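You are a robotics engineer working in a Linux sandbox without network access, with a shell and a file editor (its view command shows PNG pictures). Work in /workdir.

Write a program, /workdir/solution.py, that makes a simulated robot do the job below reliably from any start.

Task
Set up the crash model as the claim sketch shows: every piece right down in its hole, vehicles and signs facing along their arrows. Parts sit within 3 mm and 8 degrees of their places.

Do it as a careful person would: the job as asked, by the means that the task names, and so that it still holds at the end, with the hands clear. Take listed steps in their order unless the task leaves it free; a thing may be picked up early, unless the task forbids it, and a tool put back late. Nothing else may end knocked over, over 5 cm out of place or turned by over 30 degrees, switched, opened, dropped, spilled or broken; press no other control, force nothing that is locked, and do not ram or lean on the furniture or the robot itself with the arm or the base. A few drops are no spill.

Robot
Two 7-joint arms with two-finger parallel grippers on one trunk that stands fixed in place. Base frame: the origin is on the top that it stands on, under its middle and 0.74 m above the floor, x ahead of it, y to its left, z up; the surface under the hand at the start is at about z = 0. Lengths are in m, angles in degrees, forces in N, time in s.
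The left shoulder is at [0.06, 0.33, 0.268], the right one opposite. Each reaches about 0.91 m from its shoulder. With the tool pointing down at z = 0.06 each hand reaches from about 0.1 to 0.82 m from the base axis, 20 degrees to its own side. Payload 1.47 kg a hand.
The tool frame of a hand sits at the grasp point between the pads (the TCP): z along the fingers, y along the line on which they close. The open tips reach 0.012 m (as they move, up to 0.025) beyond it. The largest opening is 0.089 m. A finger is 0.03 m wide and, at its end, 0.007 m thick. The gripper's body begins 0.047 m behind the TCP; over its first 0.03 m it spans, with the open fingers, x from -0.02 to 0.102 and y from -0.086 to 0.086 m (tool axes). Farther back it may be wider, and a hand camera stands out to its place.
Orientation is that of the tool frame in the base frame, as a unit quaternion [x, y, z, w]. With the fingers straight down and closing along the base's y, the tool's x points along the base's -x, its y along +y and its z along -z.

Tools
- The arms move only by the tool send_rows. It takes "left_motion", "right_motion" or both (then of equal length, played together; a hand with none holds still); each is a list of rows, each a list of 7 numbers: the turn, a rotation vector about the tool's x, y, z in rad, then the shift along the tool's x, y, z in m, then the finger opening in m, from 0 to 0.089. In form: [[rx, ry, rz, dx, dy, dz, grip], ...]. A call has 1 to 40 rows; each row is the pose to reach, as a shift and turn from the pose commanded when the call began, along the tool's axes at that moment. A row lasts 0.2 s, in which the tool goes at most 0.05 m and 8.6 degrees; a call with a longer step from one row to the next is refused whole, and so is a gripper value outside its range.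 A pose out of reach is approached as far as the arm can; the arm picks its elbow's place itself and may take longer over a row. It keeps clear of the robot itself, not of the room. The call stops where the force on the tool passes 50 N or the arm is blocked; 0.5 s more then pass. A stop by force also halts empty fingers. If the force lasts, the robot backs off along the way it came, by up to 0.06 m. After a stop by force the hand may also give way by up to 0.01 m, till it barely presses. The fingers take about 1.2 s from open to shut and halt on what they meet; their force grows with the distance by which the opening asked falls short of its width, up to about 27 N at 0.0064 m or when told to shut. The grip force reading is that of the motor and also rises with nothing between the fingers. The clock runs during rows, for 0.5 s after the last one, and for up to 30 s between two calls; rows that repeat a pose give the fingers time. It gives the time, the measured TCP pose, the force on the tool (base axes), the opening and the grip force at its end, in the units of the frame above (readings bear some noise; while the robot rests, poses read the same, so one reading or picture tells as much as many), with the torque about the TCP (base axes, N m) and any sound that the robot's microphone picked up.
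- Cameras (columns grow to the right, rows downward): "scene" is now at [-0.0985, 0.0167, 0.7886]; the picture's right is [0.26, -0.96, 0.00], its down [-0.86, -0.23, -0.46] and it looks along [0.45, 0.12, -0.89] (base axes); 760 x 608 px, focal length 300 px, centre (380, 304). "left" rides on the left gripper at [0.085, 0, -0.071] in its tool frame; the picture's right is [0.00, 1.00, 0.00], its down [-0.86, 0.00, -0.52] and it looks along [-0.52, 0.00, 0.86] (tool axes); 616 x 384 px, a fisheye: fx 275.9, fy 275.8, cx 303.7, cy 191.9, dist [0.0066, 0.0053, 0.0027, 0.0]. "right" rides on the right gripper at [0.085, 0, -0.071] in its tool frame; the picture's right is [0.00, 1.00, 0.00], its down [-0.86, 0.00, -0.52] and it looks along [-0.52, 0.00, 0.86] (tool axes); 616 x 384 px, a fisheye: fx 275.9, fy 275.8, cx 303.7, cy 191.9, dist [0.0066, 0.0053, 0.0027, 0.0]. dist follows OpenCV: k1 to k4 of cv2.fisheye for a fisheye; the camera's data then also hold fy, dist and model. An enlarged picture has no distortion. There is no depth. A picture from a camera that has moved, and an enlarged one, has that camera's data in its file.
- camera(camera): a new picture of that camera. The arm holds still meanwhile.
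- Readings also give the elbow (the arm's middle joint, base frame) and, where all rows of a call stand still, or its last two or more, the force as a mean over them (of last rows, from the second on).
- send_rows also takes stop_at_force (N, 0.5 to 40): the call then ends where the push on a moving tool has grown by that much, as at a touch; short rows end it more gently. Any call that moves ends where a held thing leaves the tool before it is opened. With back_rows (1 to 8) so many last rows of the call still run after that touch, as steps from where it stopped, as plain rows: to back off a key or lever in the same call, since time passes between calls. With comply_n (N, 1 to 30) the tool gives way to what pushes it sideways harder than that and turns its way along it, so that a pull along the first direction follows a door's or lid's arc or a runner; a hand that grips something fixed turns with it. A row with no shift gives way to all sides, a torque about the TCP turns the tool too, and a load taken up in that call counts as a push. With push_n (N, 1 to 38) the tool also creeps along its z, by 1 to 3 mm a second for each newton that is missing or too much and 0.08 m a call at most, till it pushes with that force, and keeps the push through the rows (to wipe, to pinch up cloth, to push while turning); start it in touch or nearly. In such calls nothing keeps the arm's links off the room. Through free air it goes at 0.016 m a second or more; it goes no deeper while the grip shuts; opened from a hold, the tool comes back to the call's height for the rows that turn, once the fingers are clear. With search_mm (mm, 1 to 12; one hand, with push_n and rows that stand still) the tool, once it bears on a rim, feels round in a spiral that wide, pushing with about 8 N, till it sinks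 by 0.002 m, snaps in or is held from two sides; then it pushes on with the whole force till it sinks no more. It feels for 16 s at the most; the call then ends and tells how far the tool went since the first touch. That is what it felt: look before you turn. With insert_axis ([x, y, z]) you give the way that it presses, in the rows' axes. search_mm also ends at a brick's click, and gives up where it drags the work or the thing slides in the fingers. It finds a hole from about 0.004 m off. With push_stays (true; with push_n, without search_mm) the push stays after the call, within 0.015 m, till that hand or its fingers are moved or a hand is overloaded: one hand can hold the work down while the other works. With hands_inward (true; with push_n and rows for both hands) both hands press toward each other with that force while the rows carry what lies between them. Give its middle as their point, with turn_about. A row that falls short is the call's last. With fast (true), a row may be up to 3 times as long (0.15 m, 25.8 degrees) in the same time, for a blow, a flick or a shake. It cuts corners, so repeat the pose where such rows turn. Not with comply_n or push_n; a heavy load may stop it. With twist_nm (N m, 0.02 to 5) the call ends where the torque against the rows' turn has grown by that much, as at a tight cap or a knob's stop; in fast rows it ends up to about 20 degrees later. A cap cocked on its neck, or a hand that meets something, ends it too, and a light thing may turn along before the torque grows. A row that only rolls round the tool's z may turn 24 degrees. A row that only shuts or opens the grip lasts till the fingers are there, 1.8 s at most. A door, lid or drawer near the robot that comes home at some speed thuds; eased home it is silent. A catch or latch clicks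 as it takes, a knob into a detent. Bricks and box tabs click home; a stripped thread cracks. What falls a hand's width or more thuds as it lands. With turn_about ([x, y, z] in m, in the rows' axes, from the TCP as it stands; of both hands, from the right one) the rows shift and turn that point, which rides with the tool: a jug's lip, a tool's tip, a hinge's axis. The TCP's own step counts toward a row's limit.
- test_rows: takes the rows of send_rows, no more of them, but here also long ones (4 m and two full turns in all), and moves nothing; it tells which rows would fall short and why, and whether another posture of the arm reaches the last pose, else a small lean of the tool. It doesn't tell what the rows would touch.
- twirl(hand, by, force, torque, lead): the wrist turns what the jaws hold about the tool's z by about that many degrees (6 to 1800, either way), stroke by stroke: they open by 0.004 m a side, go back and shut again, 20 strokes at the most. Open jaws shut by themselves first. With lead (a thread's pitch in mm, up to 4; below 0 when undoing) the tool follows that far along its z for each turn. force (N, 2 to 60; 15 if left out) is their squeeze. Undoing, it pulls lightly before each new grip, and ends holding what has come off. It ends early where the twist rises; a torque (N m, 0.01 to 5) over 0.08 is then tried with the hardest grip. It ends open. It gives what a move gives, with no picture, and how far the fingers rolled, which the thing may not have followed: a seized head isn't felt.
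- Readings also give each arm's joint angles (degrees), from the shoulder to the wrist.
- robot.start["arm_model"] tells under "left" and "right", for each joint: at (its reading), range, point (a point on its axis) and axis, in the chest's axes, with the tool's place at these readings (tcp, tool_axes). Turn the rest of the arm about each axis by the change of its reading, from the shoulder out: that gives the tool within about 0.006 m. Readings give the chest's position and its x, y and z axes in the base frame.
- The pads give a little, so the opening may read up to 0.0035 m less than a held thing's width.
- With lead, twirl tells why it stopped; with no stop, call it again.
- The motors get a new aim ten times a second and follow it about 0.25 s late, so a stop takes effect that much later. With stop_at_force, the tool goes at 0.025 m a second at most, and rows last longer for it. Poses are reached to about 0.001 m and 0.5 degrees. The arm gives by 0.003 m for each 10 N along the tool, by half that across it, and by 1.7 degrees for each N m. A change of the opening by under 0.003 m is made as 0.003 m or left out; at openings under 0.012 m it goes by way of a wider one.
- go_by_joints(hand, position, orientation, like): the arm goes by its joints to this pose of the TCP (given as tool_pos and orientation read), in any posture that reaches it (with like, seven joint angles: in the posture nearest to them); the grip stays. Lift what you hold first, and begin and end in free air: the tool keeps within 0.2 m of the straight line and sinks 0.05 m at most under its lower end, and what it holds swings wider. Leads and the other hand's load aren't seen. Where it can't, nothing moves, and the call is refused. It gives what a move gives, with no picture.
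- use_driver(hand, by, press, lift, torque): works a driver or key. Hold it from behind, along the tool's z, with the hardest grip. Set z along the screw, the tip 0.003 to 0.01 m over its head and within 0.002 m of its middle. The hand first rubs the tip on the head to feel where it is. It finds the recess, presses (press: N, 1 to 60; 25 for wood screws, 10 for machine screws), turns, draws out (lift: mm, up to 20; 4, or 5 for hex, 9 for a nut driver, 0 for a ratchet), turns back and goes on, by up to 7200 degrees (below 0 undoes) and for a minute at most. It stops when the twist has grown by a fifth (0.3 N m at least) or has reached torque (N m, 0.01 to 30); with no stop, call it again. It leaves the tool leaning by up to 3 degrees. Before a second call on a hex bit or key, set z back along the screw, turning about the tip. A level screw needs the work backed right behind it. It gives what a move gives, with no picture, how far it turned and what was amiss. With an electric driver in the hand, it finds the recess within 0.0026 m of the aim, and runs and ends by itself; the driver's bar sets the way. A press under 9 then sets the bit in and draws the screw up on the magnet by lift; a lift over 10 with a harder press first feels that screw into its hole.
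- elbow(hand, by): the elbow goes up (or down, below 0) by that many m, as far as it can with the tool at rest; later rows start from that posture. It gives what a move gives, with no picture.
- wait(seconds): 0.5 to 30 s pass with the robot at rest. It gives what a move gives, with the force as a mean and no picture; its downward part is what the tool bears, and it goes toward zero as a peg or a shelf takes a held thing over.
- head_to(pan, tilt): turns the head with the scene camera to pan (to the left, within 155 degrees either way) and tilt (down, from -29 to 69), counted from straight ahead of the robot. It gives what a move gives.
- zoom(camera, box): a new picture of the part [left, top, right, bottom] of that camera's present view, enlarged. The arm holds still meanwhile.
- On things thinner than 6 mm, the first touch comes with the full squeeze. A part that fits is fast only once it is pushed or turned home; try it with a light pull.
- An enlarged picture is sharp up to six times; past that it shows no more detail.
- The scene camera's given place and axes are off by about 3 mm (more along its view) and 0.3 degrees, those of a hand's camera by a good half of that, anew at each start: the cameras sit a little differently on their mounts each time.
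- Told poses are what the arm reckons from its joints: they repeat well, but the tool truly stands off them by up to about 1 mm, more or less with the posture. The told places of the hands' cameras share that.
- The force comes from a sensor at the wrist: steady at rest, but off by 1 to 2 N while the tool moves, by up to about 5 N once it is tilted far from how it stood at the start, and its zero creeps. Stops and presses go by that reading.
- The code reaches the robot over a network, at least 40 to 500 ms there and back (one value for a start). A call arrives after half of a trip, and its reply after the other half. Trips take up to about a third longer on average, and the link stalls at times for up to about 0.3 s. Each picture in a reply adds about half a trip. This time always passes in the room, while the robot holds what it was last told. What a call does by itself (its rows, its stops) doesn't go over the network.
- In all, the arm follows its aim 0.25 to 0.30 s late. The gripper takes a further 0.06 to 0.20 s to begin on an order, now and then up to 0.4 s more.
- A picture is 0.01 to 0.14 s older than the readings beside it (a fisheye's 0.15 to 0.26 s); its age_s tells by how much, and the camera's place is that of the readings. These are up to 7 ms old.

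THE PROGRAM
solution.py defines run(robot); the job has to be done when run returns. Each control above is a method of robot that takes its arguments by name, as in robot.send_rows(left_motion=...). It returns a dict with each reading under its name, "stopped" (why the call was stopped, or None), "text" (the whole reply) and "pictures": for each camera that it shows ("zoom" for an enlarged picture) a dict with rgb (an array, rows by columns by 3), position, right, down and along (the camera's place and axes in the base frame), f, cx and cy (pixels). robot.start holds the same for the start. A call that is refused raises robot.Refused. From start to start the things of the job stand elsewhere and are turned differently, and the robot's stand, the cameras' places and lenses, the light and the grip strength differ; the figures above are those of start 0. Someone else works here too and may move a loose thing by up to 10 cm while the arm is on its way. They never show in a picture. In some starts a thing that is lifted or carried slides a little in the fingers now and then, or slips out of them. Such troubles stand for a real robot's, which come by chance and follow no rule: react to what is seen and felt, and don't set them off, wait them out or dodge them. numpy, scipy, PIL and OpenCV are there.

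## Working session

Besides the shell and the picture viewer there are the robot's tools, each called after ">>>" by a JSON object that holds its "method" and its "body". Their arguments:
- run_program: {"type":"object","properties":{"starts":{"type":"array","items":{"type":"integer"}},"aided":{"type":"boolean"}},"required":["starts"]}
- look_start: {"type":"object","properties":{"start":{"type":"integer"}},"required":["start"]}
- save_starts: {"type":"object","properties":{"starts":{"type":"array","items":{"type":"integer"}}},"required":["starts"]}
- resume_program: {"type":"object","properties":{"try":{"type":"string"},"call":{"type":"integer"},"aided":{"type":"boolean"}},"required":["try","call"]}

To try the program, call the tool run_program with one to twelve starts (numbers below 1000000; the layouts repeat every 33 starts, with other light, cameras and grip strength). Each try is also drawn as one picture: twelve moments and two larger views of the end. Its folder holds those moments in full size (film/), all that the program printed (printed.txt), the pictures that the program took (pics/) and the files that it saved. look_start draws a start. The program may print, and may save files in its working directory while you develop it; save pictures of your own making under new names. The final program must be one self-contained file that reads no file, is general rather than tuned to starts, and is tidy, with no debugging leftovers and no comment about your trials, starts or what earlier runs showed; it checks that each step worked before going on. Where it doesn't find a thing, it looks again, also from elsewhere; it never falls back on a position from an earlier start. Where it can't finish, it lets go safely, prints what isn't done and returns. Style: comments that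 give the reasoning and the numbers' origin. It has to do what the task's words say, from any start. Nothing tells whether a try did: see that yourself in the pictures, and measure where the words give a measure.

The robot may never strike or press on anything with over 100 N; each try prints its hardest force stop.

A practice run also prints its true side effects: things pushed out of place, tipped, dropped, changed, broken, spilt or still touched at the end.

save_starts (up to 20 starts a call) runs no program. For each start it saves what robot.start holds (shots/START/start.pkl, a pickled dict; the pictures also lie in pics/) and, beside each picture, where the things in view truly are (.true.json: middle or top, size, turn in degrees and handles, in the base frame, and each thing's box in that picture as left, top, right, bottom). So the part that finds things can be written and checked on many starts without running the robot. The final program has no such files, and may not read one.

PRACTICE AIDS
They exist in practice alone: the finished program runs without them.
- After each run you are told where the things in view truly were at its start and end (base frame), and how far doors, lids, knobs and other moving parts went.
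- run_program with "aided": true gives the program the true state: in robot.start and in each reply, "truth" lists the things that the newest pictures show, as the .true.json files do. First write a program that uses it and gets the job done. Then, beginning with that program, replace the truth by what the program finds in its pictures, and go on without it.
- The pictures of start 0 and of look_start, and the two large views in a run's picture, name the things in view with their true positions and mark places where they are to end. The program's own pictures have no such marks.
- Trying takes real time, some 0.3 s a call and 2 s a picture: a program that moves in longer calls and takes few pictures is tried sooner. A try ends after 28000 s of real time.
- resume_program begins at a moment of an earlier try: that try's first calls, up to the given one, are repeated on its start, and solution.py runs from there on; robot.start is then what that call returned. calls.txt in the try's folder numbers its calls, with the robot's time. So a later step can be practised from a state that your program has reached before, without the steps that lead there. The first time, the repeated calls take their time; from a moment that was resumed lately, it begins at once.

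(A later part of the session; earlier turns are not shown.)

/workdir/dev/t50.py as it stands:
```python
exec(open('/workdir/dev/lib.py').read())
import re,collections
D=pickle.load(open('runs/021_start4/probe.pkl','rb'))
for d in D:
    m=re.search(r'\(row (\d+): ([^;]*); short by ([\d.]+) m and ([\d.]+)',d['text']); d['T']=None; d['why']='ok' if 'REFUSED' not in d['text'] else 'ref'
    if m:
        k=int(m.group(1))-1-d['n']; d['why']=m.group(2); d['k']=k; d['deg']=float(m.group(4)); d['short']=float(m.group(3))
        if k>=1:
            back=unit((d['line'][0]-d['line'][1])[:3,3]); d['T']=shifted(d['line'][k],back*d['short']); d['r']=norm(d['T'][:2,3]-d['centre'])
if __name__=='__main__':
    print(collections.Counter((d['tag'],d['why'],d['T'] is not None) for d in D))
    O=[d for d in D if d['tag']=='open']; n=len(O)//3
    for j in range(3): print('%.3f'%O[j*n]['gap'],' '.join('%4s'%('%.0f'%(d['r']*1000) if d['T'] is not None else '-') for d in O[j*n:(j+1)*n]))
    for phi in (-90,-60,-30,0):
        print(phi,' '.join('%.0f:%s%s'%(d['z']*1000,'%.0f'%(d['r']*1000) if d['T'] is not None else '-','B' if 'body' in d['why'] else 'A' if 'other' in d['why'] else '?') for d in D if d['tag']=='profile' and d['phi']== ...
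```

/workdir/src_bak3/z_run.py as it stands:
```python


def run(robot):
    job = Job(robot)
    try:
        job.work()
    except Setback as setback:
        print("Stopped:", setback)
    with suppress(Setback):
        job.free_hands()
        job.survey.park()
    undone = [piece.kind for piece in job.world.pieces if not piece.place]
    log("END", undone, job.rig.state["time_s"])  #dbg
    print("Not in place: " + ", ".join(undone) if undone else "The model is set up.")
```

```bash
cd /workdir; cat src/j_job.py src/z_run.py
```

```text
# ---------------------------------------------------------------- doing the job

TROUBLES = Setback, ValueError      # numpy raises the latter where a picture leaves nothing to fit or to choose from
MOST_TRIES = 12     # moves and failures, for each piece
PUSH = 8            # N: enough to slide a peg down its chamfer, too little to move a piece in the fingers
GIVE = 0.4 * MM     # how far the arm and its motors yield to each N
# Where to try a peg that misses its hole: along the camera's sight, which is least sure, and across.
# The chamfer finds the hole from 1.5 mm off.
TRIALS = np.array([(0, 0), (2, 0), (-2, 0), (4, 0), (-4, 0), (0, 2), (0, -2)]) * MM


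class Job:
    def __init__(self, robot):
        self.world = World()
        self.rig = Rig(robot, self.world)
        self.survey, self.planner = Survey(self.rig), Planner(self.rig)

    def work(self):
        self.survey.take_stock()
        for _ in range(4):
            while self.move_next():
                pass
            log("REVIEW t=%.0f" % self.rig.state["time_s"])  #dbg
            with suppress(*TROUBLES):
                self.survey.review()
            if all(piece.place for piece in self.world.pieces):
                return
            for arm in self.rig.arms.values():        # from the parking pose, and with more room, they may be reached
                arm.ruled_out.clear()

    def options(self):
        """Pieces, each with a way to plan its move, in the order of preference.

        The leaflet's steps are taken in order. Where a step's pieces are hemmed in, their neighbours are
        set aside or they are hauled out; only if that doesn't help does a later step come first.
        """
        waiting = [piece for piece in self.world.pieces
                   if piece.T is not None and not piece.place and piece.moves + piece.failures < MOST_TRIES]
        for step in STEPS:
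            due = [piece for piece in waiting if piece.kind in step]
            yield from ((piece, self.planner.home) for piece in due)
            if due:
                spots = np.array([piece.centre for piece in due]
                                 + [place.T[:3, 3] for piece in due for place in self.world.free_places(piece.kind)])
                distances = {piece: norm(piece.centre - spots).min() for piece in waiting if piece not in due}
                yield from ((piece, partial(self.planner.away, spots=spots)) for piece in sorted(distances, key=distances.get)
                            if distances[piece] < ELBOW_ROOM and piece.moves + piece.failures < 2)
                yield from ((piece, self.planner.haul) for piece in due if self.planner.is_hemmed_in(piece))
        yield from ((piece, partial(self.planner.home, anyhow=True)) for piece in waiting)

    def move_next(self):
        """Makes the first move that can be planned; tells whether there was one."""
        for piece, choose in self.options():
            try:
                plan = choose(piece)
                if plan is None:
                    log("no plan for", piece.kind)  #dbg
                    continue
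                log("MOVE", describe(plan), "t=%.0f" % self.rig.state["time_s"])  #dbg
                plan = self.approach(plan, choose)
                if plan:
                    self.pick(plan)
                    self.put(plan.arm, choose)
            except TROUBLES as setback:
                log("SETBACK", repr(setback), "" if isinstance(setback, Setback) else __import__("traceback").format_exc())  #dbg
                piece.failures += 1
                self.free_hands()
                with suppress(*TROUBLES):
                    self.survey.complete()
            return True
        return False

    def free_hands(self):
        """Lays down what a hand still holds: on a free spot if it can, else straight below."""
        for arm in self.rig.arms.values():
            if arm.load:
                with suppress(*TROUBLES):
                    self.put(arm, self.planner.down)
            if arm.load:
                piece = arm.load
                arm.line(shifted(arm.aim, -Z * piece.centre[2]), step=0.01, stop_at_force=3)
                self.let_go(arm)
                piece.lose()

    def approach(self, plan, choose):
        """Looks at the piece from just before the grip, till the plan holds for what is seen there.

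        Gives that plan, or None if the piece turns out to be in its place.
        """
        piece = plan.piece
        for attempt in range(8):
            arm, tool = plan.arm, piece.T @ plan.grip
            try:
                arm.other.park()
                arm.travel(backed(tool, STANDOFF), plan.width + 2 * TO_TAKE, then=[tool, shifted(tool, Z * 0.045)])
            except NoWay:
                log("  no way")  #dbg
                arm = None
            else:
                view = self.survey.close_up(arm, piece)
                self.survey.refit_slabs(view)
                if not self.survey.examine(piece, view):
                    self.survey.give_up_on(piece)
                    raise Setback(f"the {piece.kind} is not where it was")
                compare(self.rig, piece)  #dbg
                if piece.place:
                    return None
                if not piece.measured and piece.failures < 2:
                    raise Setback(f"the {piece.kind} has to be seen from another side")
                if attempt > 1 and are_near(tool, piece.T @ plan.grip, 0.12):        # each look may favour the other plan
                    return plan
            plan = choose(piece)
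            if plan is None:
                break
            log("  replan", describe(plan))  #dbg
            if plan.arm is arm and are_near(arm.aim, backed(piece.T @ plan.grip, STANDOFF)):
                return plan
        raise Setback(f"there is no grip on the {piece.kind}")

    def pick(self, plan):
        arm, piece = plan.arm, plan.piece
        tool, opening = piece.T @ plan.grip, plan.width + 2 * TO_TAKE
        seated = self.world.ground().seated(piece.T)
        arm.line(backed(tool, STANDOFF - 0.015), opening)
        arrived = arm.line(tool, stop_at_force=6) or norm((arm.tool - tool)[:3, 3]) < 2.5 * MM
        if arrived:
            arm.fingers(0)
        log("  gripped", arrived, "gap %.1f of %.1f" % (arm.gap / MM, plan.width / MM), "off", (arm.tool - tool)[:3, 3] / MM)  #dbg
        if not arrived or arm.gap < 2 * MM or (abs(arm.gap - plan.width) > 3.5 * MM and not plan.rough):
            arm.fingers(opening)
            arm.line(backed(tool, STANDOFF), step=0.02)
            raise Setback(f"the {piece.kind} didn't come between the pads")
        piece.moves, piece.measured = piece.moves + 1, piece.measured and not plan.rough
        # The pads centre the piece between them; along them it stays where it was.
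        arm.hold(piece, shifted(inverse(plan.grip), (inverse(arm.tool) @ tool)[:3, 3] * (1, 0, 1)))
        if not arm.line(shifted(arm.aim, Z * 0.015), stop_at_force=12):
            self.ease_out(arm)
        arm.line(shifted(arm.aim, Z * 0.03), step=0.02)
        arm.check_load()
        view = self.survey.close_up(arm, piece, 0.015)
        # It rested on known ground a moment ago, so its height in the fingers is what is known best.
        yaws = np.arange(0, 90, 15) * DEG if is_round(piece.kind) and not seated else [0]
        self.measure_load(arm, view, (1.2 * MM, 0.4 * MM, 0.5 * MM), yaws)

    def ease_out(self, arm):
        """Draws a peg straight up out of a hole, giving way sideways so that the slab isn't dragged."""
        arm.check_load()
        arm.line(shifted(arm.aim, Z * 0.014), step=0.003, comply_n=1)
        arm.aim = arm.tool

    def measure_load(self, arm, view, spread=(0.6 * MM, 0.4 * MM, 2 * MM), yaws=()):
        """Measures how the piece sits in the fingers; tells whether it has slid much.

        `spread` is the doubt along the pads, across them and in height: by default, that of sliding down.
        `yaws` are turns about its axis to try for a round piece, which only its peg gives away.
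        """
        piece, before = arm.load, arm.tool @ arm.held
        self.rig.expect(view, piece)
        across = arm.tool[:3, 1]
        along = unit(np.cross(across, Z))
        axes, reaches = np.column_stack([along, across, np.cross(along, across)]), view.reaches(piece.centre, 2, 1.2, 0.6, 0.4)

        def fit(T, spread, pitch):
            prior = stiffness(spread, (DEG, pitch, DEG), axes)
            if is_round(piece.kind):        # it can roll between the pads, and tip over the line where they touch
                prior[3:, 3:] = stiffness(1, (pitch, pitch, (8 if len(yaws) else 1) * DEG), T[:3, :3])[3:, 3:]
            return fit_edges(piece.shape, T, view, prior, reaches)

        starts = [before @ pose(turn(Z * yaw)) for yaw in (yaws if len(yaws) else [0])]
        fits = [fit(T, spread, 2 * DEG) for T in starts]
        T, share = max(fits, key=lambda fitted: fitted[1])
        if len(yaws) > 1:  #dbg
            log("    yaws", ["%.0f:%.2f" % (turn_of((inverse(before) @ f[0])[:3, :3])[2] / DEG % 90, f[1]) for f in fits])  #dbg
        if share < 0.68:
            slides = grid(np.arange(-12, 13, 2) * MM, (0,), np.arange(-20, 9, 2) * MM, (0,), np.arange(-30, 31, 6) * DEG, (0,))
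            poses = nudged(T, slides @ np.kron(np.eye(2), axes.T), arm.tool[:3, 3])
            scores = view.colour_score(piece.shape, poses, round(view.reaches(piece.centre, 0.7)[0]))
            scores -= 0.1 * scores.max() * (norm(slides[:, :3] / (0.01, 1, 0.02)) + np.abs(slides[:, 4]) / (30 * DEG))
            best = max((fit(poses[k], (2 * MM, 0.5 * MM, 3 * MM), 5 * DEG) for k in np.argsort(-scores)[:40:5]), key=lambda fitted: fitted[1])
            log("    searched: %.2f -> %.2f" % (share, best[1]))  #dbg
            if best[1] > max(share + 0.1, 0.75):
                T, share = best
        log("  in hand: share %.2f moved" % share, (T - before)[:3, 3] @ axes / MM, turn_of(T[:3, :3] @ before[:3, :3].T) @ axes / DEG)  #dbg
        arm.hold(piece, inverse(arm.tool) @ T)
        compare(self.rig, piece)  #dbg
        return norm((T - before)[:3, 3]) > 3 * MM or norm((T - before)[:3, 2]) > 5 * DEG

    def put(self, arm, choose):
        """Carries the held piece to the place that `choose` plans for it, leaves it there and checks that."""
        piece = arm.load
        place = self.carry_over(arm, choose)
        if place.slab:
            self.insert(arm, place)
        else:
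            arm.line(shifted(place.T, Z * 0.03) @ inverse(arm.held), step=0.02)
            arm.line(shifted(place.T, Z * 0.008) @ inverse(arm.held), stop_at_force=5)
            arm.line(shifted(place.T, Z * -0.003) @ inverse(arm.held), step=0.002, stop_at_force=3)
        arm.check_load()
        self.let_go(arm)
        view = self.rig.look(arm.hand, piece.centre, 750)
        self.survey.refit_slabs(view)
        if not (place.slab and self.survey.accept(piece, place, view)) and not self.survey.examine(piece, view):
            self.survey.give_up_on(piece)
            raise Setback(f"the {piece.kind} didn't stay")
        compare(self.rig, piece)  #dbg

    def carry_over(self, arm, choose):
        """Carries the held piece over a place, till the plan holds for what is seen there; gives that place."""
        piece, checked = arm.load, False
        for _ in range(8):
            plan = choose(piece)
            if plan is None:
                break
            log("  put", describe(plan))  #dbg
            place, tool = plan.place, plan.place.T @ plan.grip
            try:
                arm.other.park()
                arm.travel(shifted(tool, Z * HOVER), then=[tool, backed(tool, STANDOFF)])
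            except NoWay:
                log("  no way")  #dbg
                continue
            view = self.rig.look(arm.hand, (piece.centre + place.T[:3, 3]) / 2, 450)
            slid = self.measure_load(arm, view)
            if place.slab and not self.survey.refit(place.slab, view, 8 * MM) and not checked:
                self.survey.check_furnishings()        # it has been moved, or glare hides its print
                checked = True
            elif not slid:
                return place
        raise Setback(f"there is no place for the {piece.kind}")

    def insert(self, arm, place):
        """Pushes the peg into its hole, giving way sideways. How deep it goes tells whether it is in."""
        piece, sense = arm.load, 1

        def over(height, offset=0 * Z):
            return shifted(place.T, offset + Z * (PEG_LENGTH + height)) @ inverse(arm.held)

        arm.line(over(0.05), step=0.03)
        for trial, (along, across) in enumerate(TRIALS):
            if not arm.line(over(12 * MM), stop_at_force=6):
                break
            arm.check_load()
            view = self.rig.look(arm.hand, piece.T[:3, 3], 650)
            self.measure_load(arm, view)
            if not self.survey.refit(place.slab, view, 3 * MM) and trial > 2:        # from so low, glare may hide its print
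                break
            sight = unit((piece.T[:3, 3] - view.origin) * (1, 1, 0))
            arm.line(over(3 * MM, sense * along * sight + across * np.cross(Z, sight)), stop_at_force=5)
            left = self.push(arm, place, PUSH, rock=trial > 0 and is_round(piece.kind))
            if 3.5 * MM < left < 8.3 * MM:        # the chamfer is in, but the peg binds
                left = self.push(arm, place, 1.25 * PUSH, rock=True)
            if left < -3 * MM:        # deeper than it can go: it has slid in the fingers, in the hole or beside it
                if self.survey.sits_in(piece, place, self.rig.look(arm.hand, place.T[:3, 3], 650)):
                    return
                arm.hold(piece, inverse(arm.tool) @ shifted(piece.T, Z * (PEG_LENGTH - left)))
            elif left < 6 * MM:        # so far in, it can't fall out, and it drops home once it is let go
                return
            if trial == 0:        # a peg that lands late is nearer to the camera than it seemed, so it fell short
                sense = 1 if left < PEG_LENGTH else -1
            self.ease_out(arm)
        arm.line(shifted(arm.aim, Z * 0.04), step=0.02)
        raise Setback(f"the {piece.kind} won't go in")

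    def push(self, arm, place, force, rock):
        """Pushes straight down, perhaps rocking about the peg, then eases off; gives the depth still to go."""
        piece = arm.load
        twists = np.array([0] * 6 + [2, 4, 6, 8, 4, 0, -2, -4, -6, -8, -4, 0, 0] if rock else [0] * 10) * DEG
        before = piece.T  #dbg
        poses = nudged(arm.aim, twists[:, None] * [0, 0, 0, 0, 0, 1 if is_round(piece.kind) else 0.4], piece.T[:3, 3])
        arm.send(poses, push_n=force, comply_n=1, insert_axis=(-arm.aim[2, :3]).tolist())
        left, pressed = (piece.T - place.T)[2, 3], arm.tool
        log("  pushed: left %.1f" % (left / MM), "drift", (piece.T - before)[:3, 3] / MM, turn_of(piece.T[:3, :3] @ before[:3, :3].T) / DEG, "force", self.rig.state[arm.hand + "_contact_force"])  #dbg
        arm.aim = shifted(pressed, -Z * force * GIVE)
        arm.line(pressed)
        log("    eased", (arm.tool - pressed)[:3, 3] / MM, self.rig.state[arm.hand + "_contact_force"])  #dbg
        arm.check_load()
        return left

    def let_go(self, arm):
        arm.load = None
        arm.fingers(arm.gap + 2 * TO_LET_GO)
        arm.line(backed(arm.aim, STANDOFF), step=0.02)


def run(robot):
    job = Job(robot)
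    try:
        job.work()
    except TROUBLES as setback:
        print("Stopped:", setback)
    with suppress(*TROUBLES):
        job.free_hands()
        job.survey.park()
    undone = [piece.kind for piece in job.world.pieces if not piece.place]
    log("END", undone, job.rig.state["time_s"])  #dbg
    print("Not in place: " + ", ".join(undone) if undone else "The model is set up.")
```

```bash
cd /workdir; cat dev/t49.py; echo ------; cat dev/t52.py; echo ------; cat dev/simplan.py; echo -----; cat dev/plib.py; echo ----; cat dev/ed.py; ls runs | tail -30
```

```text
exec(open('/workdir/dev/plib.py').read())
def table(run,n):
    rig,v=at(run,n); w=rig.world; p=w.pieces[0]; print(run,p.T.round(2),p.centre)
    for o in w.pieces:
        if norm(o.centre-p.centre)<0.2: print('  ',o.kind,(o.centre*1000).round())
    print('  holders',[ (h.T[:3,3]*1000).round() for h in w.holders])
    s=Search(rig,p); L,R=rig.arms['left'],rig.arms['right']; rows={}
    for g,grip in enumerate(s.grips):
        if abs(grip.axes[1,1])<0.9 or grip.width<0.02: continue
        ax=p.T[:3,:3]@grip.axes; key=(round(np.degrees(np.arctan2(ax[:,2]@p.T[:3,0],-ax[:,2]@p.T[:3,2]))),int(np.sign(grip.axes[1,1])))
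        for k,G in enumerate(grip.poses):
            T=p.T@G
            if off_limits(T): ch='o'
            elif not np.isfinite(crowding(s.obstacles,T[None],grip.width+12*MM))[0]: ch='c'
            elif not np.isfinite(passage(s.obstacles,T,grip.width,TO_TAKE)): ch='p'
            else:
                l,r=(np.isfinite(s.posture_cost(a,T,backed(T,STANDOFF))) for a in (L,R))
                ch='B' if l and r else 'L' if l else 'R' if r else '.'
            rows.setdefault(key,{}).setdefault(ch,[]).append(grip.costs[k])
    for key in sorted(rows): print('  pitch %4d flip %2d'%key,{c:(len(x),round(float(min(x)),1)) for c,x in rows[key].items()})
    return rig,s,p
if __name__=='__main__':
    table('020_start4',72); table('020_start30',33)
------
exec(open('/workdir/dev/t51.py').read().split("if __name__")[-2].split('\n',1)[1].join([open('/workdir/dev/t50.py').read().split("if __name__")[0],'']))
from scipy.optimize import least_squares
S=[d for d in B if d['tag']!='mast']
# old probe too
radii=np.arange(0.21,0.05,-0.006)
for d in json.load(open('runs/018_start4/probe.json')):
    hand,c,phi,lean,delta,roll,grip=d['case']; m=re.search(r'\(row (\d+): ([^;]*); short by ([\d.]+) m and ([\d.]+)',d['text'])
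    if not m or 'body' not in m.group(2) or grip>0.05 or c[0]==0: continue
    k=int(m.group(1))-1-d['n']
    if k<1 or float(m.group(4))>1 or float(m.group(3))>0.0065: continue
    R=turn(Z*(phi+delta)*DEG)@turn(Y*lean*DEG)@np.diag([1,-1,-1])@turn(Z*roll*DEG)
    S.append(dict(T=pose(R,np.array([*c,0.025])+(radii[k]+float(m.group(3)))*(turn(Z*phi*DEG)@X)),gap=0.089,hand=hand,tag='old',phi=phi))
names=['pad','back','l1','l2','l3','l4','palm','bump','cam','brkt','shank']
@lru_cache(None)
def groups(g):
    so=gripper_shape(g,True).solids
    G=[np.vstack([s.edge_points(6*MM)[:,:3] for s in so[2*i:2*i+2]]) for i in range(6)]+[s.edge_points(6*MM)[:,:3] for s in so[12:]]
    G.append(np.vstack([lathe((40,z),sides=24)*MM for z in (-160,-180,-200,-220)]))
    return G
PS=[[carry(d['T'],g)-(0.06,0.33,0) for g in groups(round(d['gap']/MM))] for d in S]
PS=[[g[np.argsort(norm(g[:,:2]))[:40]] if len(g)>=40 else np.resize(g,(40,3)) for g in P] for P in PS]; PS=np.array(PS)/MM
def zone(p,P):
    x,r,z,r2,x2=p[:5]
    a=norm(P-(x,0,z))-r
    b=norm(P[...,:2]-(x2,0))-r2
    return np.minimum(a,b)
def parts(p): return zone(p,PS).min(2)-np.concatenate([[0],p[5:]])
def res(p): return parts(p).min(1)
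if __name__=='__main__':
  for hand in ('right','left','both'):
    m=np.array([d['hand']==hand or hand=='both' for d in S])
    r=least_squares(lambda p:np.concatenate([res(p)[m],0.05*p[5:]]),[10,75,60,70,1]+[0.1]*10,loss='soft_l1',f_scale=1.5,diff_step=None,x_scale=1)
    e=res(r.x)[m]; print(hand,m.sum(),r.x[:5].round(1),dict(zip(names[1:],r.x[5:].round(1).tolist()))); print('  ',np.percentile(e,[0,5,25,50,75,90,95,100]).round(1),collections.Counter(names[k] for k in parts(r.x)[m].argmin(1)))
  e=res(r.x); k=parts(r.x).argmin(1)
  for i in np.argsort(-np.abs(e))[:45]:
    P=PS[i,k[i]]; j=zone(r.x,P).argmin(); d=S[i]
    print(d['hand'],d['tag'],'phi %.0f'%d['phi'],'e %.0f'%e[i],names[k[i]],P[j].round(),'z',d['T'][:3,2].round(1),'x',d['T'][:3,0].round(1),np.degrees(d['q']).round() if 'q' in d else '')
------
exec(open('/workdir/dev/lib.py').read())
exec([l for l in open('/workdir/dev/dbg.py').read().split('def describe')][1].join(['def describe','']))
def log(*a): pass
def build(name):
    W=pickle.load(open('/workdir/runs/%s/world.pkl'%name,'rb')); st=dict(pickle.load(open('/workdir/shots/0/start.pkl','rb')))
    job=Job(FakeRobot(st)); w=job.world
    for t,(k,T) in zip([w.board,*w.holders,w.sketch,w.leaflet,*w.pieces],W['things']): t.T=T; t.measured=True
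    w.middle=w.board.T[1,3]; w.places=[Place(w.board,T,k) for h,T,k in W['places']]
    for h,a in job.rig.arms.items():
        P=a.parking_pose; job.rig.state.update({h+'_tool_pos':P[:3,3],h+'_orientation':Rotation.from_matrix(P[:3,:3]).as_quat(),h+'_joint angles':np.degrees(a.parking_posture)}); a.aim=P
    return job
def sim(name,verbose=False):
    job=build(name); w=job.world; t=time.time(); out=[]; n=0
    while True:
        for piece,choose in job.options():
            p=choose(piece)
            if p: break
            out.append('[no %s]'%piece.kind) if '[no %s]'%piece.kind not in out else None
        else: break
        n+=1; near=np.hypot(piece.centre[0]-0.07,abs(piece.centre[1])-0.33)
        if verbose or p.cost>12 or near<0.112: out.append('(%.0f) '%(near*1000)+describe(p)+';')
        piece.T=p.place.T; piece.moves+=1; piece.place=p.place.drawn if p.place.kind else None
    print(name,n,'moves','LEFT %s'%[(p.kind,(p.centre*1000).round()) for p in w.pieces if not p.place] if any(not p.place for p in w.pieces) else 'ok','%.0fs'%(time.time()-t),*out,flush=True)
if __name__=='__main__':
    for a in sys.argv[1:]: sim('w_'+a)
-----
exec(open('/workdir/dev/t16.py').read().split("if __name__")[0])
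W=pickle.load(open('runs/012_start1/world.pkl','rb'))
def at(run,n):
    rig,v=restore(run,n); w=rig.world; w.places=[Place(w.board,T,k) for h,T,k in W['places']]
    for p in w.pieces:
        for pl in w.places:
            if p.T is not None and pl.kind==p.kind and norm((p.T-pl.T)[:3,3])<0.003: p.place=pl
    for h,(k,held) in v.d['held'].items():
        if k:
            a=rig.arms[h]; p=min((p for p in w.pieces if p.kind==k),key=lambda p:norm((p.T-a.tool@held)[:3,3])); a.hold(p,held); a.grip=0
    return rig,v
lean=lambda T:np.degrees(np.arccos(-T[2,2]))*(-1 if T[2,0]<0 else 1)
----
def sub(f,a,b):
    f='/workdir/src/'+f; s=open(f).read(); assert s.count(a)==1,(f,s.count(a),a); open(f,'w').write(s.replace(a,b))
w_11
w_12
w_13
w_14
w_15
w_16
w_17
w_18
w_19
w_2
w_20
w_21
w_22
w_23
w_24
w_25
w_26
w_27
w_28
w_29
w_3
w_30
w_31
w_32
w_4
w_5
w_6
w_7
w_8
w_9
```

```bash
cd /workdir; cat dev/mock.py; cat dev/t53.py; cat dev/dbg.py; cat dev/build.py
```

```text
"""Kinematic stand-in for the robot: mock.py WORLD_RUN [fault rate] [seed]. Logs to v/mock/log.txt"""
import sys,os,glob,pickle,time,shutil
run_name=sys.argv[1]; RATE=float(sys.argv[2]) if len(sys.argv)>2 else 0; SEED=int(sys.argv[3]) if len(sys.argv)>3 else 0
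d='/workdir/runs/mock_%s_%d'%(run_name,SEED); shutil.rmtree(d,ignore_errors=True); os.makedirs(d); os.chdir(d)
exec(compile(open('/workdir/solution.py').read(),'/workdir/solution.py','exec'))
rnd=np.random.default_rng(SEED)
W=pickle.load(open('/workdir/runs/%s/world.pkl'%run_name,'rb'))
START=pickle.load(open('/workdir/shots/0/start.pkl','rb'))
TW=World()
for t,(k,T) in zip([TW.board,*TW.holders,TW.sketch,TW.leaflet,*TW.pieces],W['things']): t.T=T
def read_sketch(view,T,board): return [Place(board,T,k) for h,T,k in W['places']]
PAL=np.array(list(COLOURS.values()),float)
def drop(p):
    g=TW.ground()
    for slab in TW.slabs():
        for H in slab.T@holes_of(slab):
            off=inverse(H)@p.T
            if norm(off[:2,3])<2.5*MM and -3*MM<off[2,3]<7*MM and off[2,2]>0.98:
                p.T=H@QUARTER_TURNS[int(np.round(yaw_of(off)/(np.pi/2)))%4]; return
    Rs=postures(p.kind,False); R=p.T[:3,:3]
    if is_round(p.kind): R=R@turn(Z*np.arctan2(-R[2,1],-R[2,0])) if abs(R[2,2])<0.99 else R
    best=Rs[np.argmax(Rs[:,2]@R[2])]; R=R@Rotation.align_vectors([R[2]],[best[2]])[0].as_matrix()
    c=p.centre; p.T=pose(R,c-R@p.shape.centre); p.T[2,3]+=0.1
    p.T=shifted(p.T,-Z*g.gap_below(p.shape)(p.T)[0])
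def scatter(p,r):
    for _ in range(200):
        old=p.T; p.T=shifted(old,np.append(rnd.normal(0,r,2),0)); drop(p)
        if TW.on_desk(carry(p.T,p.shape.corners)).all() and np.ptp(TW.ground().height(carry(p.T,p.shape.corners),-3*MM))==0 and all(norm(o.centre-p.centre)>o.shape.radius+p.shape.radius for o in TW.pieces if o is not p): return
        p.T=old; r*=1.02
for p in TW.pieces: drop(p)
class Mock:
    class Refused(Exception): pass
    def __init__(s):
        s.t=0; s.pan=15; s.q={h:np.radians(START[h+'_joint angles']) for h in SIDES}; s.T={h:forward(h,s.q[h])[0] for h in SIDES}
        s.gap={h:FULLY_OPEN for h in SIDES}; s.load={h:None for h in SIDES}
        s.start=s.reply(); s.start['pictures']=START['pictures']; s.lens=dict(START['pictures'])
    def reply(s,stopped=None):
        r=dict(time_s=s.t,stopped=stopped,text='',pictures={})
        for h in SIDES: r.update({h+'_tool_pos':s.T[h][:3,3].round(4),h+'_orientation':Rotation.from_matrix(s.T[h][:3,:3]).as_quat().round(3),h+'_joint angles':np.degrees(s.q[h]),h+'_finger_gap':s.gap[h],h+'_contact_force':[0,0,0]})
        inv={v:k for k,v in _NAMES.items()}
        r['truth']=[dict(name=inv[p.kind],centre=p.centre,yaw=yaw_of(p.T)/DEG+90*(p.kind in SIGNS),tilt=np.degrees(np.arccos(min(1,p.T[2,2])))) for p in TW.pieces]
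        return r
    def ik(s,h,T,q):
        Q=arm_postures(h,T)
        if not len(Q): return None
        c=((Q-q)**2).sum(1)+0.15*(Q[:,2]**2+0.2*Q[:,4]**2); k=np.argmin(c); return Q[k]
    def poses(s,kw):
        h='left' if 'left_motion' in kw else 'right'; rows=np.array(kw[h+'_motion']); assert 1<=len(rows)<=40 and np.isfinite(rows).all()
        return h,s.T[h]@pose(turn(rows[:,:3]),rows[:,3:6]),rows[:,6]
    def test_rows(s,**kw):
        h,P,_=s.poses(kw); bad=any(s.ik(h,T,s.q[h]) is None for T in P) or rnd.random()<RATE/2
        return dict(stopped=None,text='would fall short' if bad else 'every row is in reach',pictures={})
    def put(s,h,T):
        s.T[h]=T
        if s.load[h]: s.load[h][0].T=T@s.load[h][1]
    def send_rows(s,**kw):
        h,P,G=s.poses(kw); prev=s.T[h]
        for T in P:
            if norm((T-prev)[:3,3])>0.0501 or angle_between(T,prev)>8.61*DEG: raise s.Refused('step too long')
            prev=T
        s.t+=0.7+0.2*len(P); stopped=None
        if 'push_n' in kw:
            p=s.load[h][0]; slab=TW.slab_under(p.T[:3,3]); H=min(slab.T@holes_of(slab),key=lambda H:norm((H-p.T)[:3,3])); off=(H-p.T)[:3,3]
            s.put(h,shifted(s.T[h],off if norm(off[:2])<1.5*MM else Z*(off[2]+PEG_LENGTH)))
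            r=s.reply(); s.T[h]=shifted(s.T[h],-Z*kw['push_n']*GIVE); return r
        for T,g in zip(P,G):
            q=s.ik(h,T,s.q[h])
            if q is None: stopped='blocked'; break
            s.q[h]=q; s.put(h,T)
            if s.load[h] and len(P)>5 and 'stop_at_force' not in kw and rnd.random()<RATE/len(P):
                p=s.load[h][0]
                if rnd.random()<0.5:
                    log('FAULT drop',p.kind); s.load[h]=None; p.T=pose(Rotation.random(random_state=rnd).as_matrix(),p.T[:3,3]); scatter(p,0.03); stopped='left the tool'; s.gap[h]=0; break
                d=rnd.uniform(-1,1,3)*(5*MM,5*MM,10*DEG); log('FAULT slide',p.kind,d[:2]/MM,d[2]/DEG); s.load[h]=(p,pose(turn(Y*d[2]),(d[0],0,d[1]))@s.load[h][1])
            if s.load[h] and g>s.gap[h]+MM: p=s.load[h][0]; s.load[h]=None; drop(p)
            if not s.load[h]:
                pad=grid(np.arange(-14,15,1.),(0,),fingertip(0.02)/MM-np.arange(1,36,1.))*MM
                for p in TW.pieces:
                    if g<s.gap[h] and norm(p.centre-T[:3,3])<0.08:
                        L=inverse(p.T)@T; e=[s.gap[h]/2-p.shape.cast(carry(L,pad+k*Y*s.gap[h]/2),-k*L[:3,1])[0].min() for k in (1,-1)]
                        if np.isfinite(e).all() and sum(e)>g and sum(e)<s.gap[h]-1e-4: s.load[h]=(p,shifted(inverse(L),-Y*(e[0]-e[1])/2)); g=sum(e); break
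                s.gap[h]=g
        if not s.load[h] and len(P)>8 and rnd.random()<RATE/3:
            p=min(TW.pieces,key=lambda p:norm(p.centre-s.T[h][:3,3]))
            if rnd.random()<0.25:
                slab=rnd.choice(TW.slabs()); TW.shift(slab,shifted(slab.T,X*rnd.uniform(-0.04,0.04))); log('FAULT moved',slab.kind)
            elif not TW.ground().seated(p.T): scatter(p,0.04); log('FAULT moved',p.kind)
        return s.reply(stopped)
    def wait(s,seconds): s.t+=seconds; return s.reply()
    def go_by_joints(s,hand,position,orientation,like): s.q[hand]=np.radians(like); s.put(hand,pose(Rotation.from_quat(orientation).as_matrix(),position)); return s.reply()
    def head_to(s,pan,tilt):
        L=dict(s.lens['scene']); R=turn(Z*(pan-s.pan)*DEG); s.pan=pan
        for k in ('right','down','along'): L[k]=R@L[k]
        s.lens['scene']=L; return s.reply()
    def camera(s,camera): return dict(pictures={camera:s.lens[camera]},stopped=None)
    def zoom(s,camera,box):
        L=s.lens[camera]; C=camera_pose(L) if camera=='scene' else s.T[camera]@CAMERA
        m=(np.array(box[:2])+box[2:])/2; size=(760,608) if camera=='scene' else (616,616); f=L['f']*size[0]/(box[2]-box[0]); o=(m-(L['cx'],L['cy']))/L['f']
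        if camera=='scene': c=np.array(size)/2-o*f
        else: C=C@pose(turn(np.array([-o[1],o[0],0]))); c=np.array(size)/2
        pic=dict(rgb=np.zeros((size[1],size[0],3),np.uint8),position=C[:3,3],right=C[:3,0],down=C[:3,1],along=C[:3,2],f=f,cx=c[0],cy=c[1])
        v=View(pic,C,np.ones(3)); v.CELL=1
        depth=np.full(size[::-1],9.,np.float32); rgb=np.zeros((size[1],size[0],3))+COLOURS['desk']
        items=[(TRUNK,pose())]+[(t.shape,t.T) for t in TW.known()]+[(gripper_shape(round(s.gap[h]/MM),h!=camera),s.T[h]) for h in SIDES]
        items+=[(arm_shape(forward(h,s.q[h])[1]),pose()) for h in SIDES if h!=camera]
        for sh,T in items:
            dd,col=v.draw(sh,T); k=dd<depth; depth[k]=dd[k]; rgb[k]=PAL[col[k]]*0.9
            if any(sh is SHAPES[n] for n in SIGNS):
                ij=np.argwhere(k); P=carry(inverse(T),v.origin+v.rays(ij[:,::-1])*dd[k][:,None])
                ink=(P[:,0]>2.5*MM)&(np.abs(P[:,1])<6*MM)&(np.abs(P[:,2]-0.052)<3*MM)&(np.sin(P[:,1]*2000)>0); rgb[tuple(ij[ink].T)]=200 if sh is SHAPES['stop sign'] else 30
        pic['rgb']=np.clip(cv2.GaussianBlur(rgb,(0,0),0.7)+rnd.normal(0,1.5,rgb.shape),0,255).astype(np.uint8)
        return dict(pictures={'zoom':pic},stopped=None)
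t0=time.time(); m=Mock(); run(m)
ok=sum(any(k==p.kind and norm((TW.board.T@T-p.T)[:3,3])<MM and (is_round(k) or angle_between(TW.board.T@T,p.T)<0.1) for h,T,k in W['places']) for p in TW.pieces)
print('truly placed',ok,'robot s',round(m.t),'real s',round(time.time()-t0))
import resource; print('peak MB',resource.getrusage(0).ru_maxrss/1e3)
exec(open('/workdir/dev/plib.py').read())
ims=[]
for n in range(80,92):
    rig,v=restore('020_start4',n); px,d=v.project(np.array([[0.211,0.349,0.036]]))
    if (px>60).all() and (px<np.array(v.size)-60).all():
        ims.append(wire(v,v.body)); print(n,px)
cv2.imwrite('v/m.png',np.hstack(ims[:2]))


import pickle as _pickle, time as _time  #dbg
np.set_printoptions(precision=2, suppress=True, linewidth=170)  #dbg
_N = [0]  #dbg
def log(*a):  #dbg
    with open("log.txt", "a") as f: print("[%.0f]" % _time.process_time(), *a, file=f)  #dbg
def keep(rig, view, picture):  #dbg
    _N[0] += 1  #dbg
    w = rig.world  #dbg
    things = [(t.kind, t.T, t.measured) for t in [w.board, *w.holders, w.sketch, w.leaflet, *w.pieces]]  #dbg
    st = {k: v for k, v in rig.state.items() if k not in ("pictures", "text", "arm_model")}  #dbg
    pic = dict(picture, rgb=cv2.imencode(".png", picture["rgb"])[1])  #dbg
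    held = {h: (a.load.kind if a.load else None, a.held) for h, a in rig.arms.items()}  #dbg
    _pickle.dump(dict(pic=pic, camera=view.camera, name=view.name, gain=rig.gains[view.name], things=things, middle=w.middle, state=st, held=held), open("v%03d.pkl" % _N[0], "wb"))  #dbg
    log("  picture", _N[0], view.name, "t=%.0f" % rig.state["time_s"])  #dbg
_NAMES={'model car':'car','model pickup':'pickup','model van':'van','model bus':'bus','impact marker':'marker','model hydrant':'hydrant','model barrel':'barrel','stop sign':'stop sign','speed limit sign':'speed sign','school sign':'school sign','model tree':'tree','model street lamp':'lamp'}  #dbg
def compare(rig, piece):  #dbg
    ts = [t for t in rig.state.get("truth") or [] if _NAMES.get(t["name"]) == piece.kind]  #dbg
    if ts:  #dbg
        t = min(ts, key=lambda t: norm(piece.centre - t["centre"])); m = 90 if is_round(piece.kind) else 360  #dbg
        log("      truth: err", ((piece.centre - t["centre"]) / MM).round(1), "yaw %.0f" % ((yaw_of(piece.T) / DEG + 90 * (piece.kind in SIGNS) - t["yaw"] + m / 2) % m - m / 2), "tilt %.0f/%d" % (np.arccos(min(piece.T[2, 2], 1)) / DEG, t["tilt"]), "z", t["centre"][2])  #dbg
def describe(p):  #dbg
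    lean = lambda T: np.degrees(np.arccos(min(1, -T[2, 2]))) * (-1 if T[2, 0] < 0 else 1)  #dbg
    tip = carry(p.grip, Z * fingertip(p.width)) / MM  #dbg
    return '%s up %.2f %s w%.0f tip %s lean %.0f/%.0f cost %.1f -> %s' % (p.piece.kind, p.piece.T[2, 2], p.arm.hand, p.width / MM, tip.round(0), lean(p.piece.T @ p.grip), lean(p.place.T @ p.grip), p.cost, 'ROUGH' if p.rough else 'OWN' if p.place.kind else 'hole' if p.place.slab else 'flat %s' % p.place.T[2, :3].round(1))  #dbg
import glob,sys,re
s=''.join(open(f).read() for f in sorted(glob.glob('/workdir/src/*.py')))
if '--final' in sys.argv: s=''.join(l for l in s.splitlines(True) if not l.rstrip().endswith('#dbg'))
else: s+=open('/workdir/dev/dbg.py').read()
compile(s,'solution.py','exec'); open('/workdir/solution.py','w').write(s); print(len(s.splitlines()),'lines')
```

```bash
cd /workdir; cat dev/lg.sh; grep -n "MOVE\|replan\|SETBACK\|stopped\|missed\|test of\|unwound\|gripped\|in hand\|put \|no way" runs/020_start30/log.txt | head -70 | cut -c1-260; sed -n 120,160p runs/020_start30/calls.txt | cut -c1-200
```

```text
#!/bin/bash
# lg.sh run t0 t1 : log between robot times
awk -v a=$2 -v b=$3 '{ if (match($0,/t=[0-9]+/)) t=substr($0,RSTART+2,RLENGTH-2)+0; if (t>=a && t<=b) print }' runs/$1/log.txt | grep -v "missed by [2-4]\.\|rival\|holder moved" | sed 's/^\[[0-9]*\] *//; s/  */ /g; s/picture \([0-9]*\) \([a-z]\)[a-z]* t=/#\1\2 t=/' | cut -c1-160 | awk '/^#/{printf "%s ", $0; next}{print}'
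159:[82] MOVE car up 1.00 right w68 tip [ 0.  2. 16.] lean 60/60 cost 12.9 -> hole t=165
160:[82]   test of 22 + 2 right hand would fall short: row 24 (row 24: the arm would meet the robot's body; short by 0.037 m and 0.0 degrees; no clear posture reaches the last pose from here; it does with the tool turned by [6
161:[82]   test of 22 + 2 right hand would fall short: row 24 (row 24: the arm would meet the robot's body; short by 0.037 m and 0.0 degrees; no clear posture reaches the last pose from here; it does with the tool turned by [6
162:[82]   test of 25 + 2 right hand would fall short: row 27 (row 27: the arm would meet the robot's body; short by 0.037 m and 0.0 degrees; no clear posture reaches the last pose from here; it does with the tool turned by [6
163:[82]   unwound [-10. -32.  -2. 143.  -5.  69. -99.]
164:[82]   test of 21 + 2 right hand would fall short: row 23 (row 23: the arm would meet the robot's body; short by 0.024 m and 0.0 degrees; no clear posture reaches the last pose from here; it does with the tool turned by [6
165:[82]   test of 22 + 2 right hand would fall short: row 24 (row 24: the arm would meet the robot's body; short by 0.024 m and 0.0 degrees; no clear posture reaches the last pose from here; it does with the tool turned by [6
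166:[82]   test of 22 + 2 right hand would fall short: row 24 (row 24: the arm would meet the robot's body; short by 0.024 m and 0.0 degrees; no clear posture reaches the last pose from here; it does with the tool turned by [6
167:[82]   no way
168:[83]   replan car up 1.00 left w68 tip [ 0.  2. 16.] lean 60/60 cost 14.7 -> hole
176:[84]   replan car up 1.00 left w68 tip [ 0. -1. 15.] lean 60/60 cost 13.7 -> hole
177:[84]   gripped True gap 67.9 of 68.0 off [ 1.31 -0.12  1.12]
180:[84]   in hand: share 0.13 moved [ 0.7  -0.13 -0.02] [ 0.13 -0.2  -0.4 ]
182:[84]   put car up 1.00 left w68 tip [ 0. -2. 17.] lean 60/60 cost 4.0 -> hole
186:[84]   in hand: share 0.37 moved [ 0.29  0.01 -0.41] [ 0.02  0.07 -0.51]
191:[85]   in hand: share 0.33 moved [0.42 0.14 2.52] [-0.12 -1.43 -0.01]
194:[85]   stopped: send_rows stopped in row 1 (left hand): the force on the tool changed by as much as was asked; the commanded pose now lies on the row's line, as far along as the tool got
195:[85]   missed by 6.1 mm 0.8 deg [  27.    1.   31.  165. -113.   55.  165.]
201:[85]   in hand: share 0.34 moved [ 0.26  0.02 -0.07] [ 0.06 -0.74  0.12]
204:[85]   stopped: send_rows stopped in row 1 (left hand): the force on the tool changed by as much as was asked; the commanded pose now lies on the row's line, as far along as the tool got
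205:[85]   missed by 5.0 mm 0.5 deg [  27.    2.   32.  165. -114.   57.  166.]
211:[85]   in hand: share 0.89 moved [ 6.24  0.32 -7.52] [ -0.64 -42.91  -0.36]
214:[85]   stopped: send_rows stopped in row 4 (left hand): the force on the tool passed its limit at 50 N (the readings are from after the stop); the commanded pose is now the measured one
215:[85]   missed by 13.1 mm 27.0 deg [  20.   29.   46.  164. -116.   98.  174.]
216:[85]   stopped: send_rows stopped in row 5 (left hand): the force on the tool passed its limit at 50 N (the readings are from after the stop); the commanded pose is now the measured one
220:[85]   stopped: send_rows stopped in row 3 (left hand): the force on the tool passed its limit at 50 N (the readings are from after the stop); the commanded pose is now the measured one
221:[85]   missed by 17.2 mm 18.0 deg [  13.   46.   51.  163. -122.  124.  174.]
222:[85] SETBACK Setback("the car won't go in") 
223:[85]   stopped: send_rows stopped in row 6 (left hand): the force on the tool changed by as much as was asked; the commanded pose now lies on the row's line, as far along as the tool got
224:[85]   missed by 54.6 mm 0.1 deg [  14.   45.   51.  163. -121.  123.  174.]
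225:[85]   test of 40 + 0 left hand would fall short: row ..5 (row 2: the arm would meet the robot's body; short by 0.031 m and 0.0 degrees; another posture of the arm reaches the last pose)
226:[85]   test of 40 + 0 left hand would fall short: row ..9 (row 2: the arm would meet the robot's body; short by 0.035 m and 0.0 degrees; another posture of the arm reaches the last pose)
227:[85]   test of 40 + 0 left hand would fall short: row ..8 (row 2: the arm would meet the robot's body; short by 0.033 m and 0.0 degrees; another posture of the arm reaches the last pose)
228:[85]   missed by 75.2 mm 0.1 deg [   6.   66.   73.  168. -113.  150.  169.]
229:[85]   unwound [   6.   66.   73.  168. -113.  150.  169.]
230:[85]   test of 40 + 0 left hand would fall short: row ..4 (row 1: the arm would meet the robot's body; short by 0.042 m and 0.0 degrees; another posture of the arm reaches the last pose)
231:[85]   test of 40 + 0 left hand would fall short: row ..8 (row 1: the arm would meet the robot's body; short by 0.04 m and 0.0 degrees; another posture of the arm reaches the last pose)
232:[85]   test of 40 + 0 left hand would fall short: row ..7 (row 1: the arm would meet the robot's body; short by 0.036 m and 0.0 degrees; another posture of the arm reaches the last pose)
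233:[90] MOVE pickup up 1.00 left w74 tip [ 0. -6.  8.] lean -30/-30 cost 8.5 -> OWN t=264
234:[90]   test of 38 + 2 left hand would fall short: row ..5 (row 1: the arm would meet the robot's body; short by 0.036 m and 0.0 degrees; another posture of the arm reaches the last pose)
235:[90]   test of 32 + 2 left hand would fall short: row ..4 (row 1: the arm would meet the robot's body; short by 0.037 m and 0.0 degrees; another posture of the arm reaches the last pose)
236:[90]   test of 38 + 2 left hand would fall short: row ..6 (row 1: the arm would meet the robot's body; short by 0.036 m and 0.0 degrees; another posture of the arm reaches the last pose)
237:[90]   missed by 117.9 mm 0.2 deg [   6.   66.   74.  168. -113.  150.  169.]
238:[90]   unwound [   6.   66.   74.  168. -112.  150.  170.]
239:[90]   test of 38 + 2 left hand would fall short: row ..5 (row 1: the arm would meet the robot's body; short by 0.038 m and 0.0 degrees; another posture of the arm reaches the last pose)
240:[90]   test of 32 + 2 left hand would fall short: row ..5 (row 1: the arm would meet the robot's body; short by 0.038 m and 0.0 degrees; another posture of the arm reaches the last pose)
241:[90]   test of 38 + 2 left hand would fall short: row ..6 (row 1: the arm would meet the robot's body; short by 0.037 m and 0.0 degrees; another posture of the arm reaches the last pose)
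242:[90]   no way
243:[90]   replan pickup up 1.00 left w74 tip [  0. -12.  12.] lean 50/50 cost 10.6 -> OWN
244:[90]   test of 38 + 2 left hand would fall short: row ..40 (row 1: the arm would meet the robot's body; short by 0.038 m and 0.0 degrees; another posture of the arm reaches the last pose)
245:[90]   test of 38 + 2 left hand would fall short: row ..8 (row 1: the arm would meet the robot's body; short by 0.038 m and 0.0 degrees; another posture of the arm reaches the last pose)
246:[90]   test of 38 + 2 left hand would fall short: row ..40 (row 1: the arm would meet the robot's body; short by 0.039 m and 0.0 degrees; another posture of the arm reaches the last pose)
247:[90]   no way
248:[90]   replan pickup up 1.00 right w74 tip [  0. -12.  12.] lean 50/50 cost 13.1 -> OWN
249:[90]   test of 40 + 0 left hand would fall short: row ..3 (row 1: the arm would meet the robot's body; short by 0.036 m and 0.0 degrees; another posture of the arm reaches the last pose)
250:[90]   test of 40 + 0 left hand would fall short: row ..7 (row 1: the arm would meet the robot's body; short by 0.042 m and 0.0 degrees; another posture of the arm reaches the last pose)
251:[90]   test of 40 + 0 left hand would fall short: row ..7 (row 1: the arm would meet the robot's body; short by 0.038 m and 0.0 degrees; another posture of the arm reaches the last pose)
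252:[90]   no way
253:[91]   replan pickup up 1.00 right w74 tip [  0. -12.  12.] lean 50/50 cost 13.1 -> OWN
254:[91]   test of 40 + 0 left hand would fall short: row ..3 (row 1: the arm would meet the robot's body; short by 0.036 m and 0.0 degrees; another posture of the arm reaches the last pose)
255:[91]   test of 40 + 0 left hand would fall short: row ..7 (row 1: the arm would meet the robot's body; short by 0.042 m and 0.0 degrees; another posture of the arm reaches the last pose)
256:[91]   test of 40 + 0 left hand would fall short: row ..7 (row 1: the arm would meet the robot's body; short by 0.038 m and 0.0 degrees; another posture of the arm reaches the last pose)
257:[91]   no way
258:[91]   replan pickup up 1.00 right w74 tip [  0. -12.  12.] lean 50/50 cost 13.1 -> OWN
259:[91]   test of 40 + 0 left hand would fall short: row ..3 (row 1: the arm would meet the robot's body; short by 0.036 m and 0.0 degrees; another posture of the arm reaches the last pose)
260:[91]   test of 40 + 0 left hand would fall short: row ..7 (row 1: the arm would meet the robot's body; short by 0.042 m and 0.0 degrees; another posture of the arm reaches the last pose)
261:[91]   test of 40 + 0 left hand would fall short: row ..7 (row 1: the arm would meet the robot's body; short by 0.038 m and 0.0 degrees; another posture of the arm reaches the last pose)
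262:[91]   no way
263:[91]   replan pickup up 1.00 right w74 tip [  0. -12.  12.] lean 50/50 cost 13.1 -> OWN
264:[91]   test of 40 + 0 left hand would fall short: row ..3 (row 1: the arm would meet the robot's body; short by 0.036 m and 0.0 degrees; another posture of the arm reaches the last pose)
120 226.7 s send_rows
121 228.0 s wait
122 229.7 s send_rows
123 230.9 s send_rows
124 232.1 s wait
125 232.3 s zoom
126 233.9 s send_rows
127 236.7 s send_rows
128 237.7 s send_rows
129 238.9 s wait
130 240.7 s send_rows
131 242.0 s send_rows
132 243.3 s wait
133 243.5 s zoom
134 245.3 s send_rows
135 246.8 s send_rows
136 247.8 s send_rows
137 249.0 s wait
138 250.8 s send_rows
139 252.1 s send_rows
140 253.2 s send_rows
141 256.0 s send_rows
142 257.1 s send_rows
143 259.6 s send_rows
144 259.9 s test_rows
145 260.1 s test_rows
146 260.3 s test_rows
147 262.9 s send_rows
148 263.9 s go_by_joints
149 264.1 s test_rows
150 264.4 s test_rows
151 264.6 s test_rows
152 269.0 s test_rows
153 269.2 s test_rows
154 269.4 s test_rows
155 271.0 s send_rows
156 272.0 s go_by_joints
157 272.2 s test_rows
158 272.4 s test_rows
159 272.6 s test_rows
160 273.1 s test_rows
```

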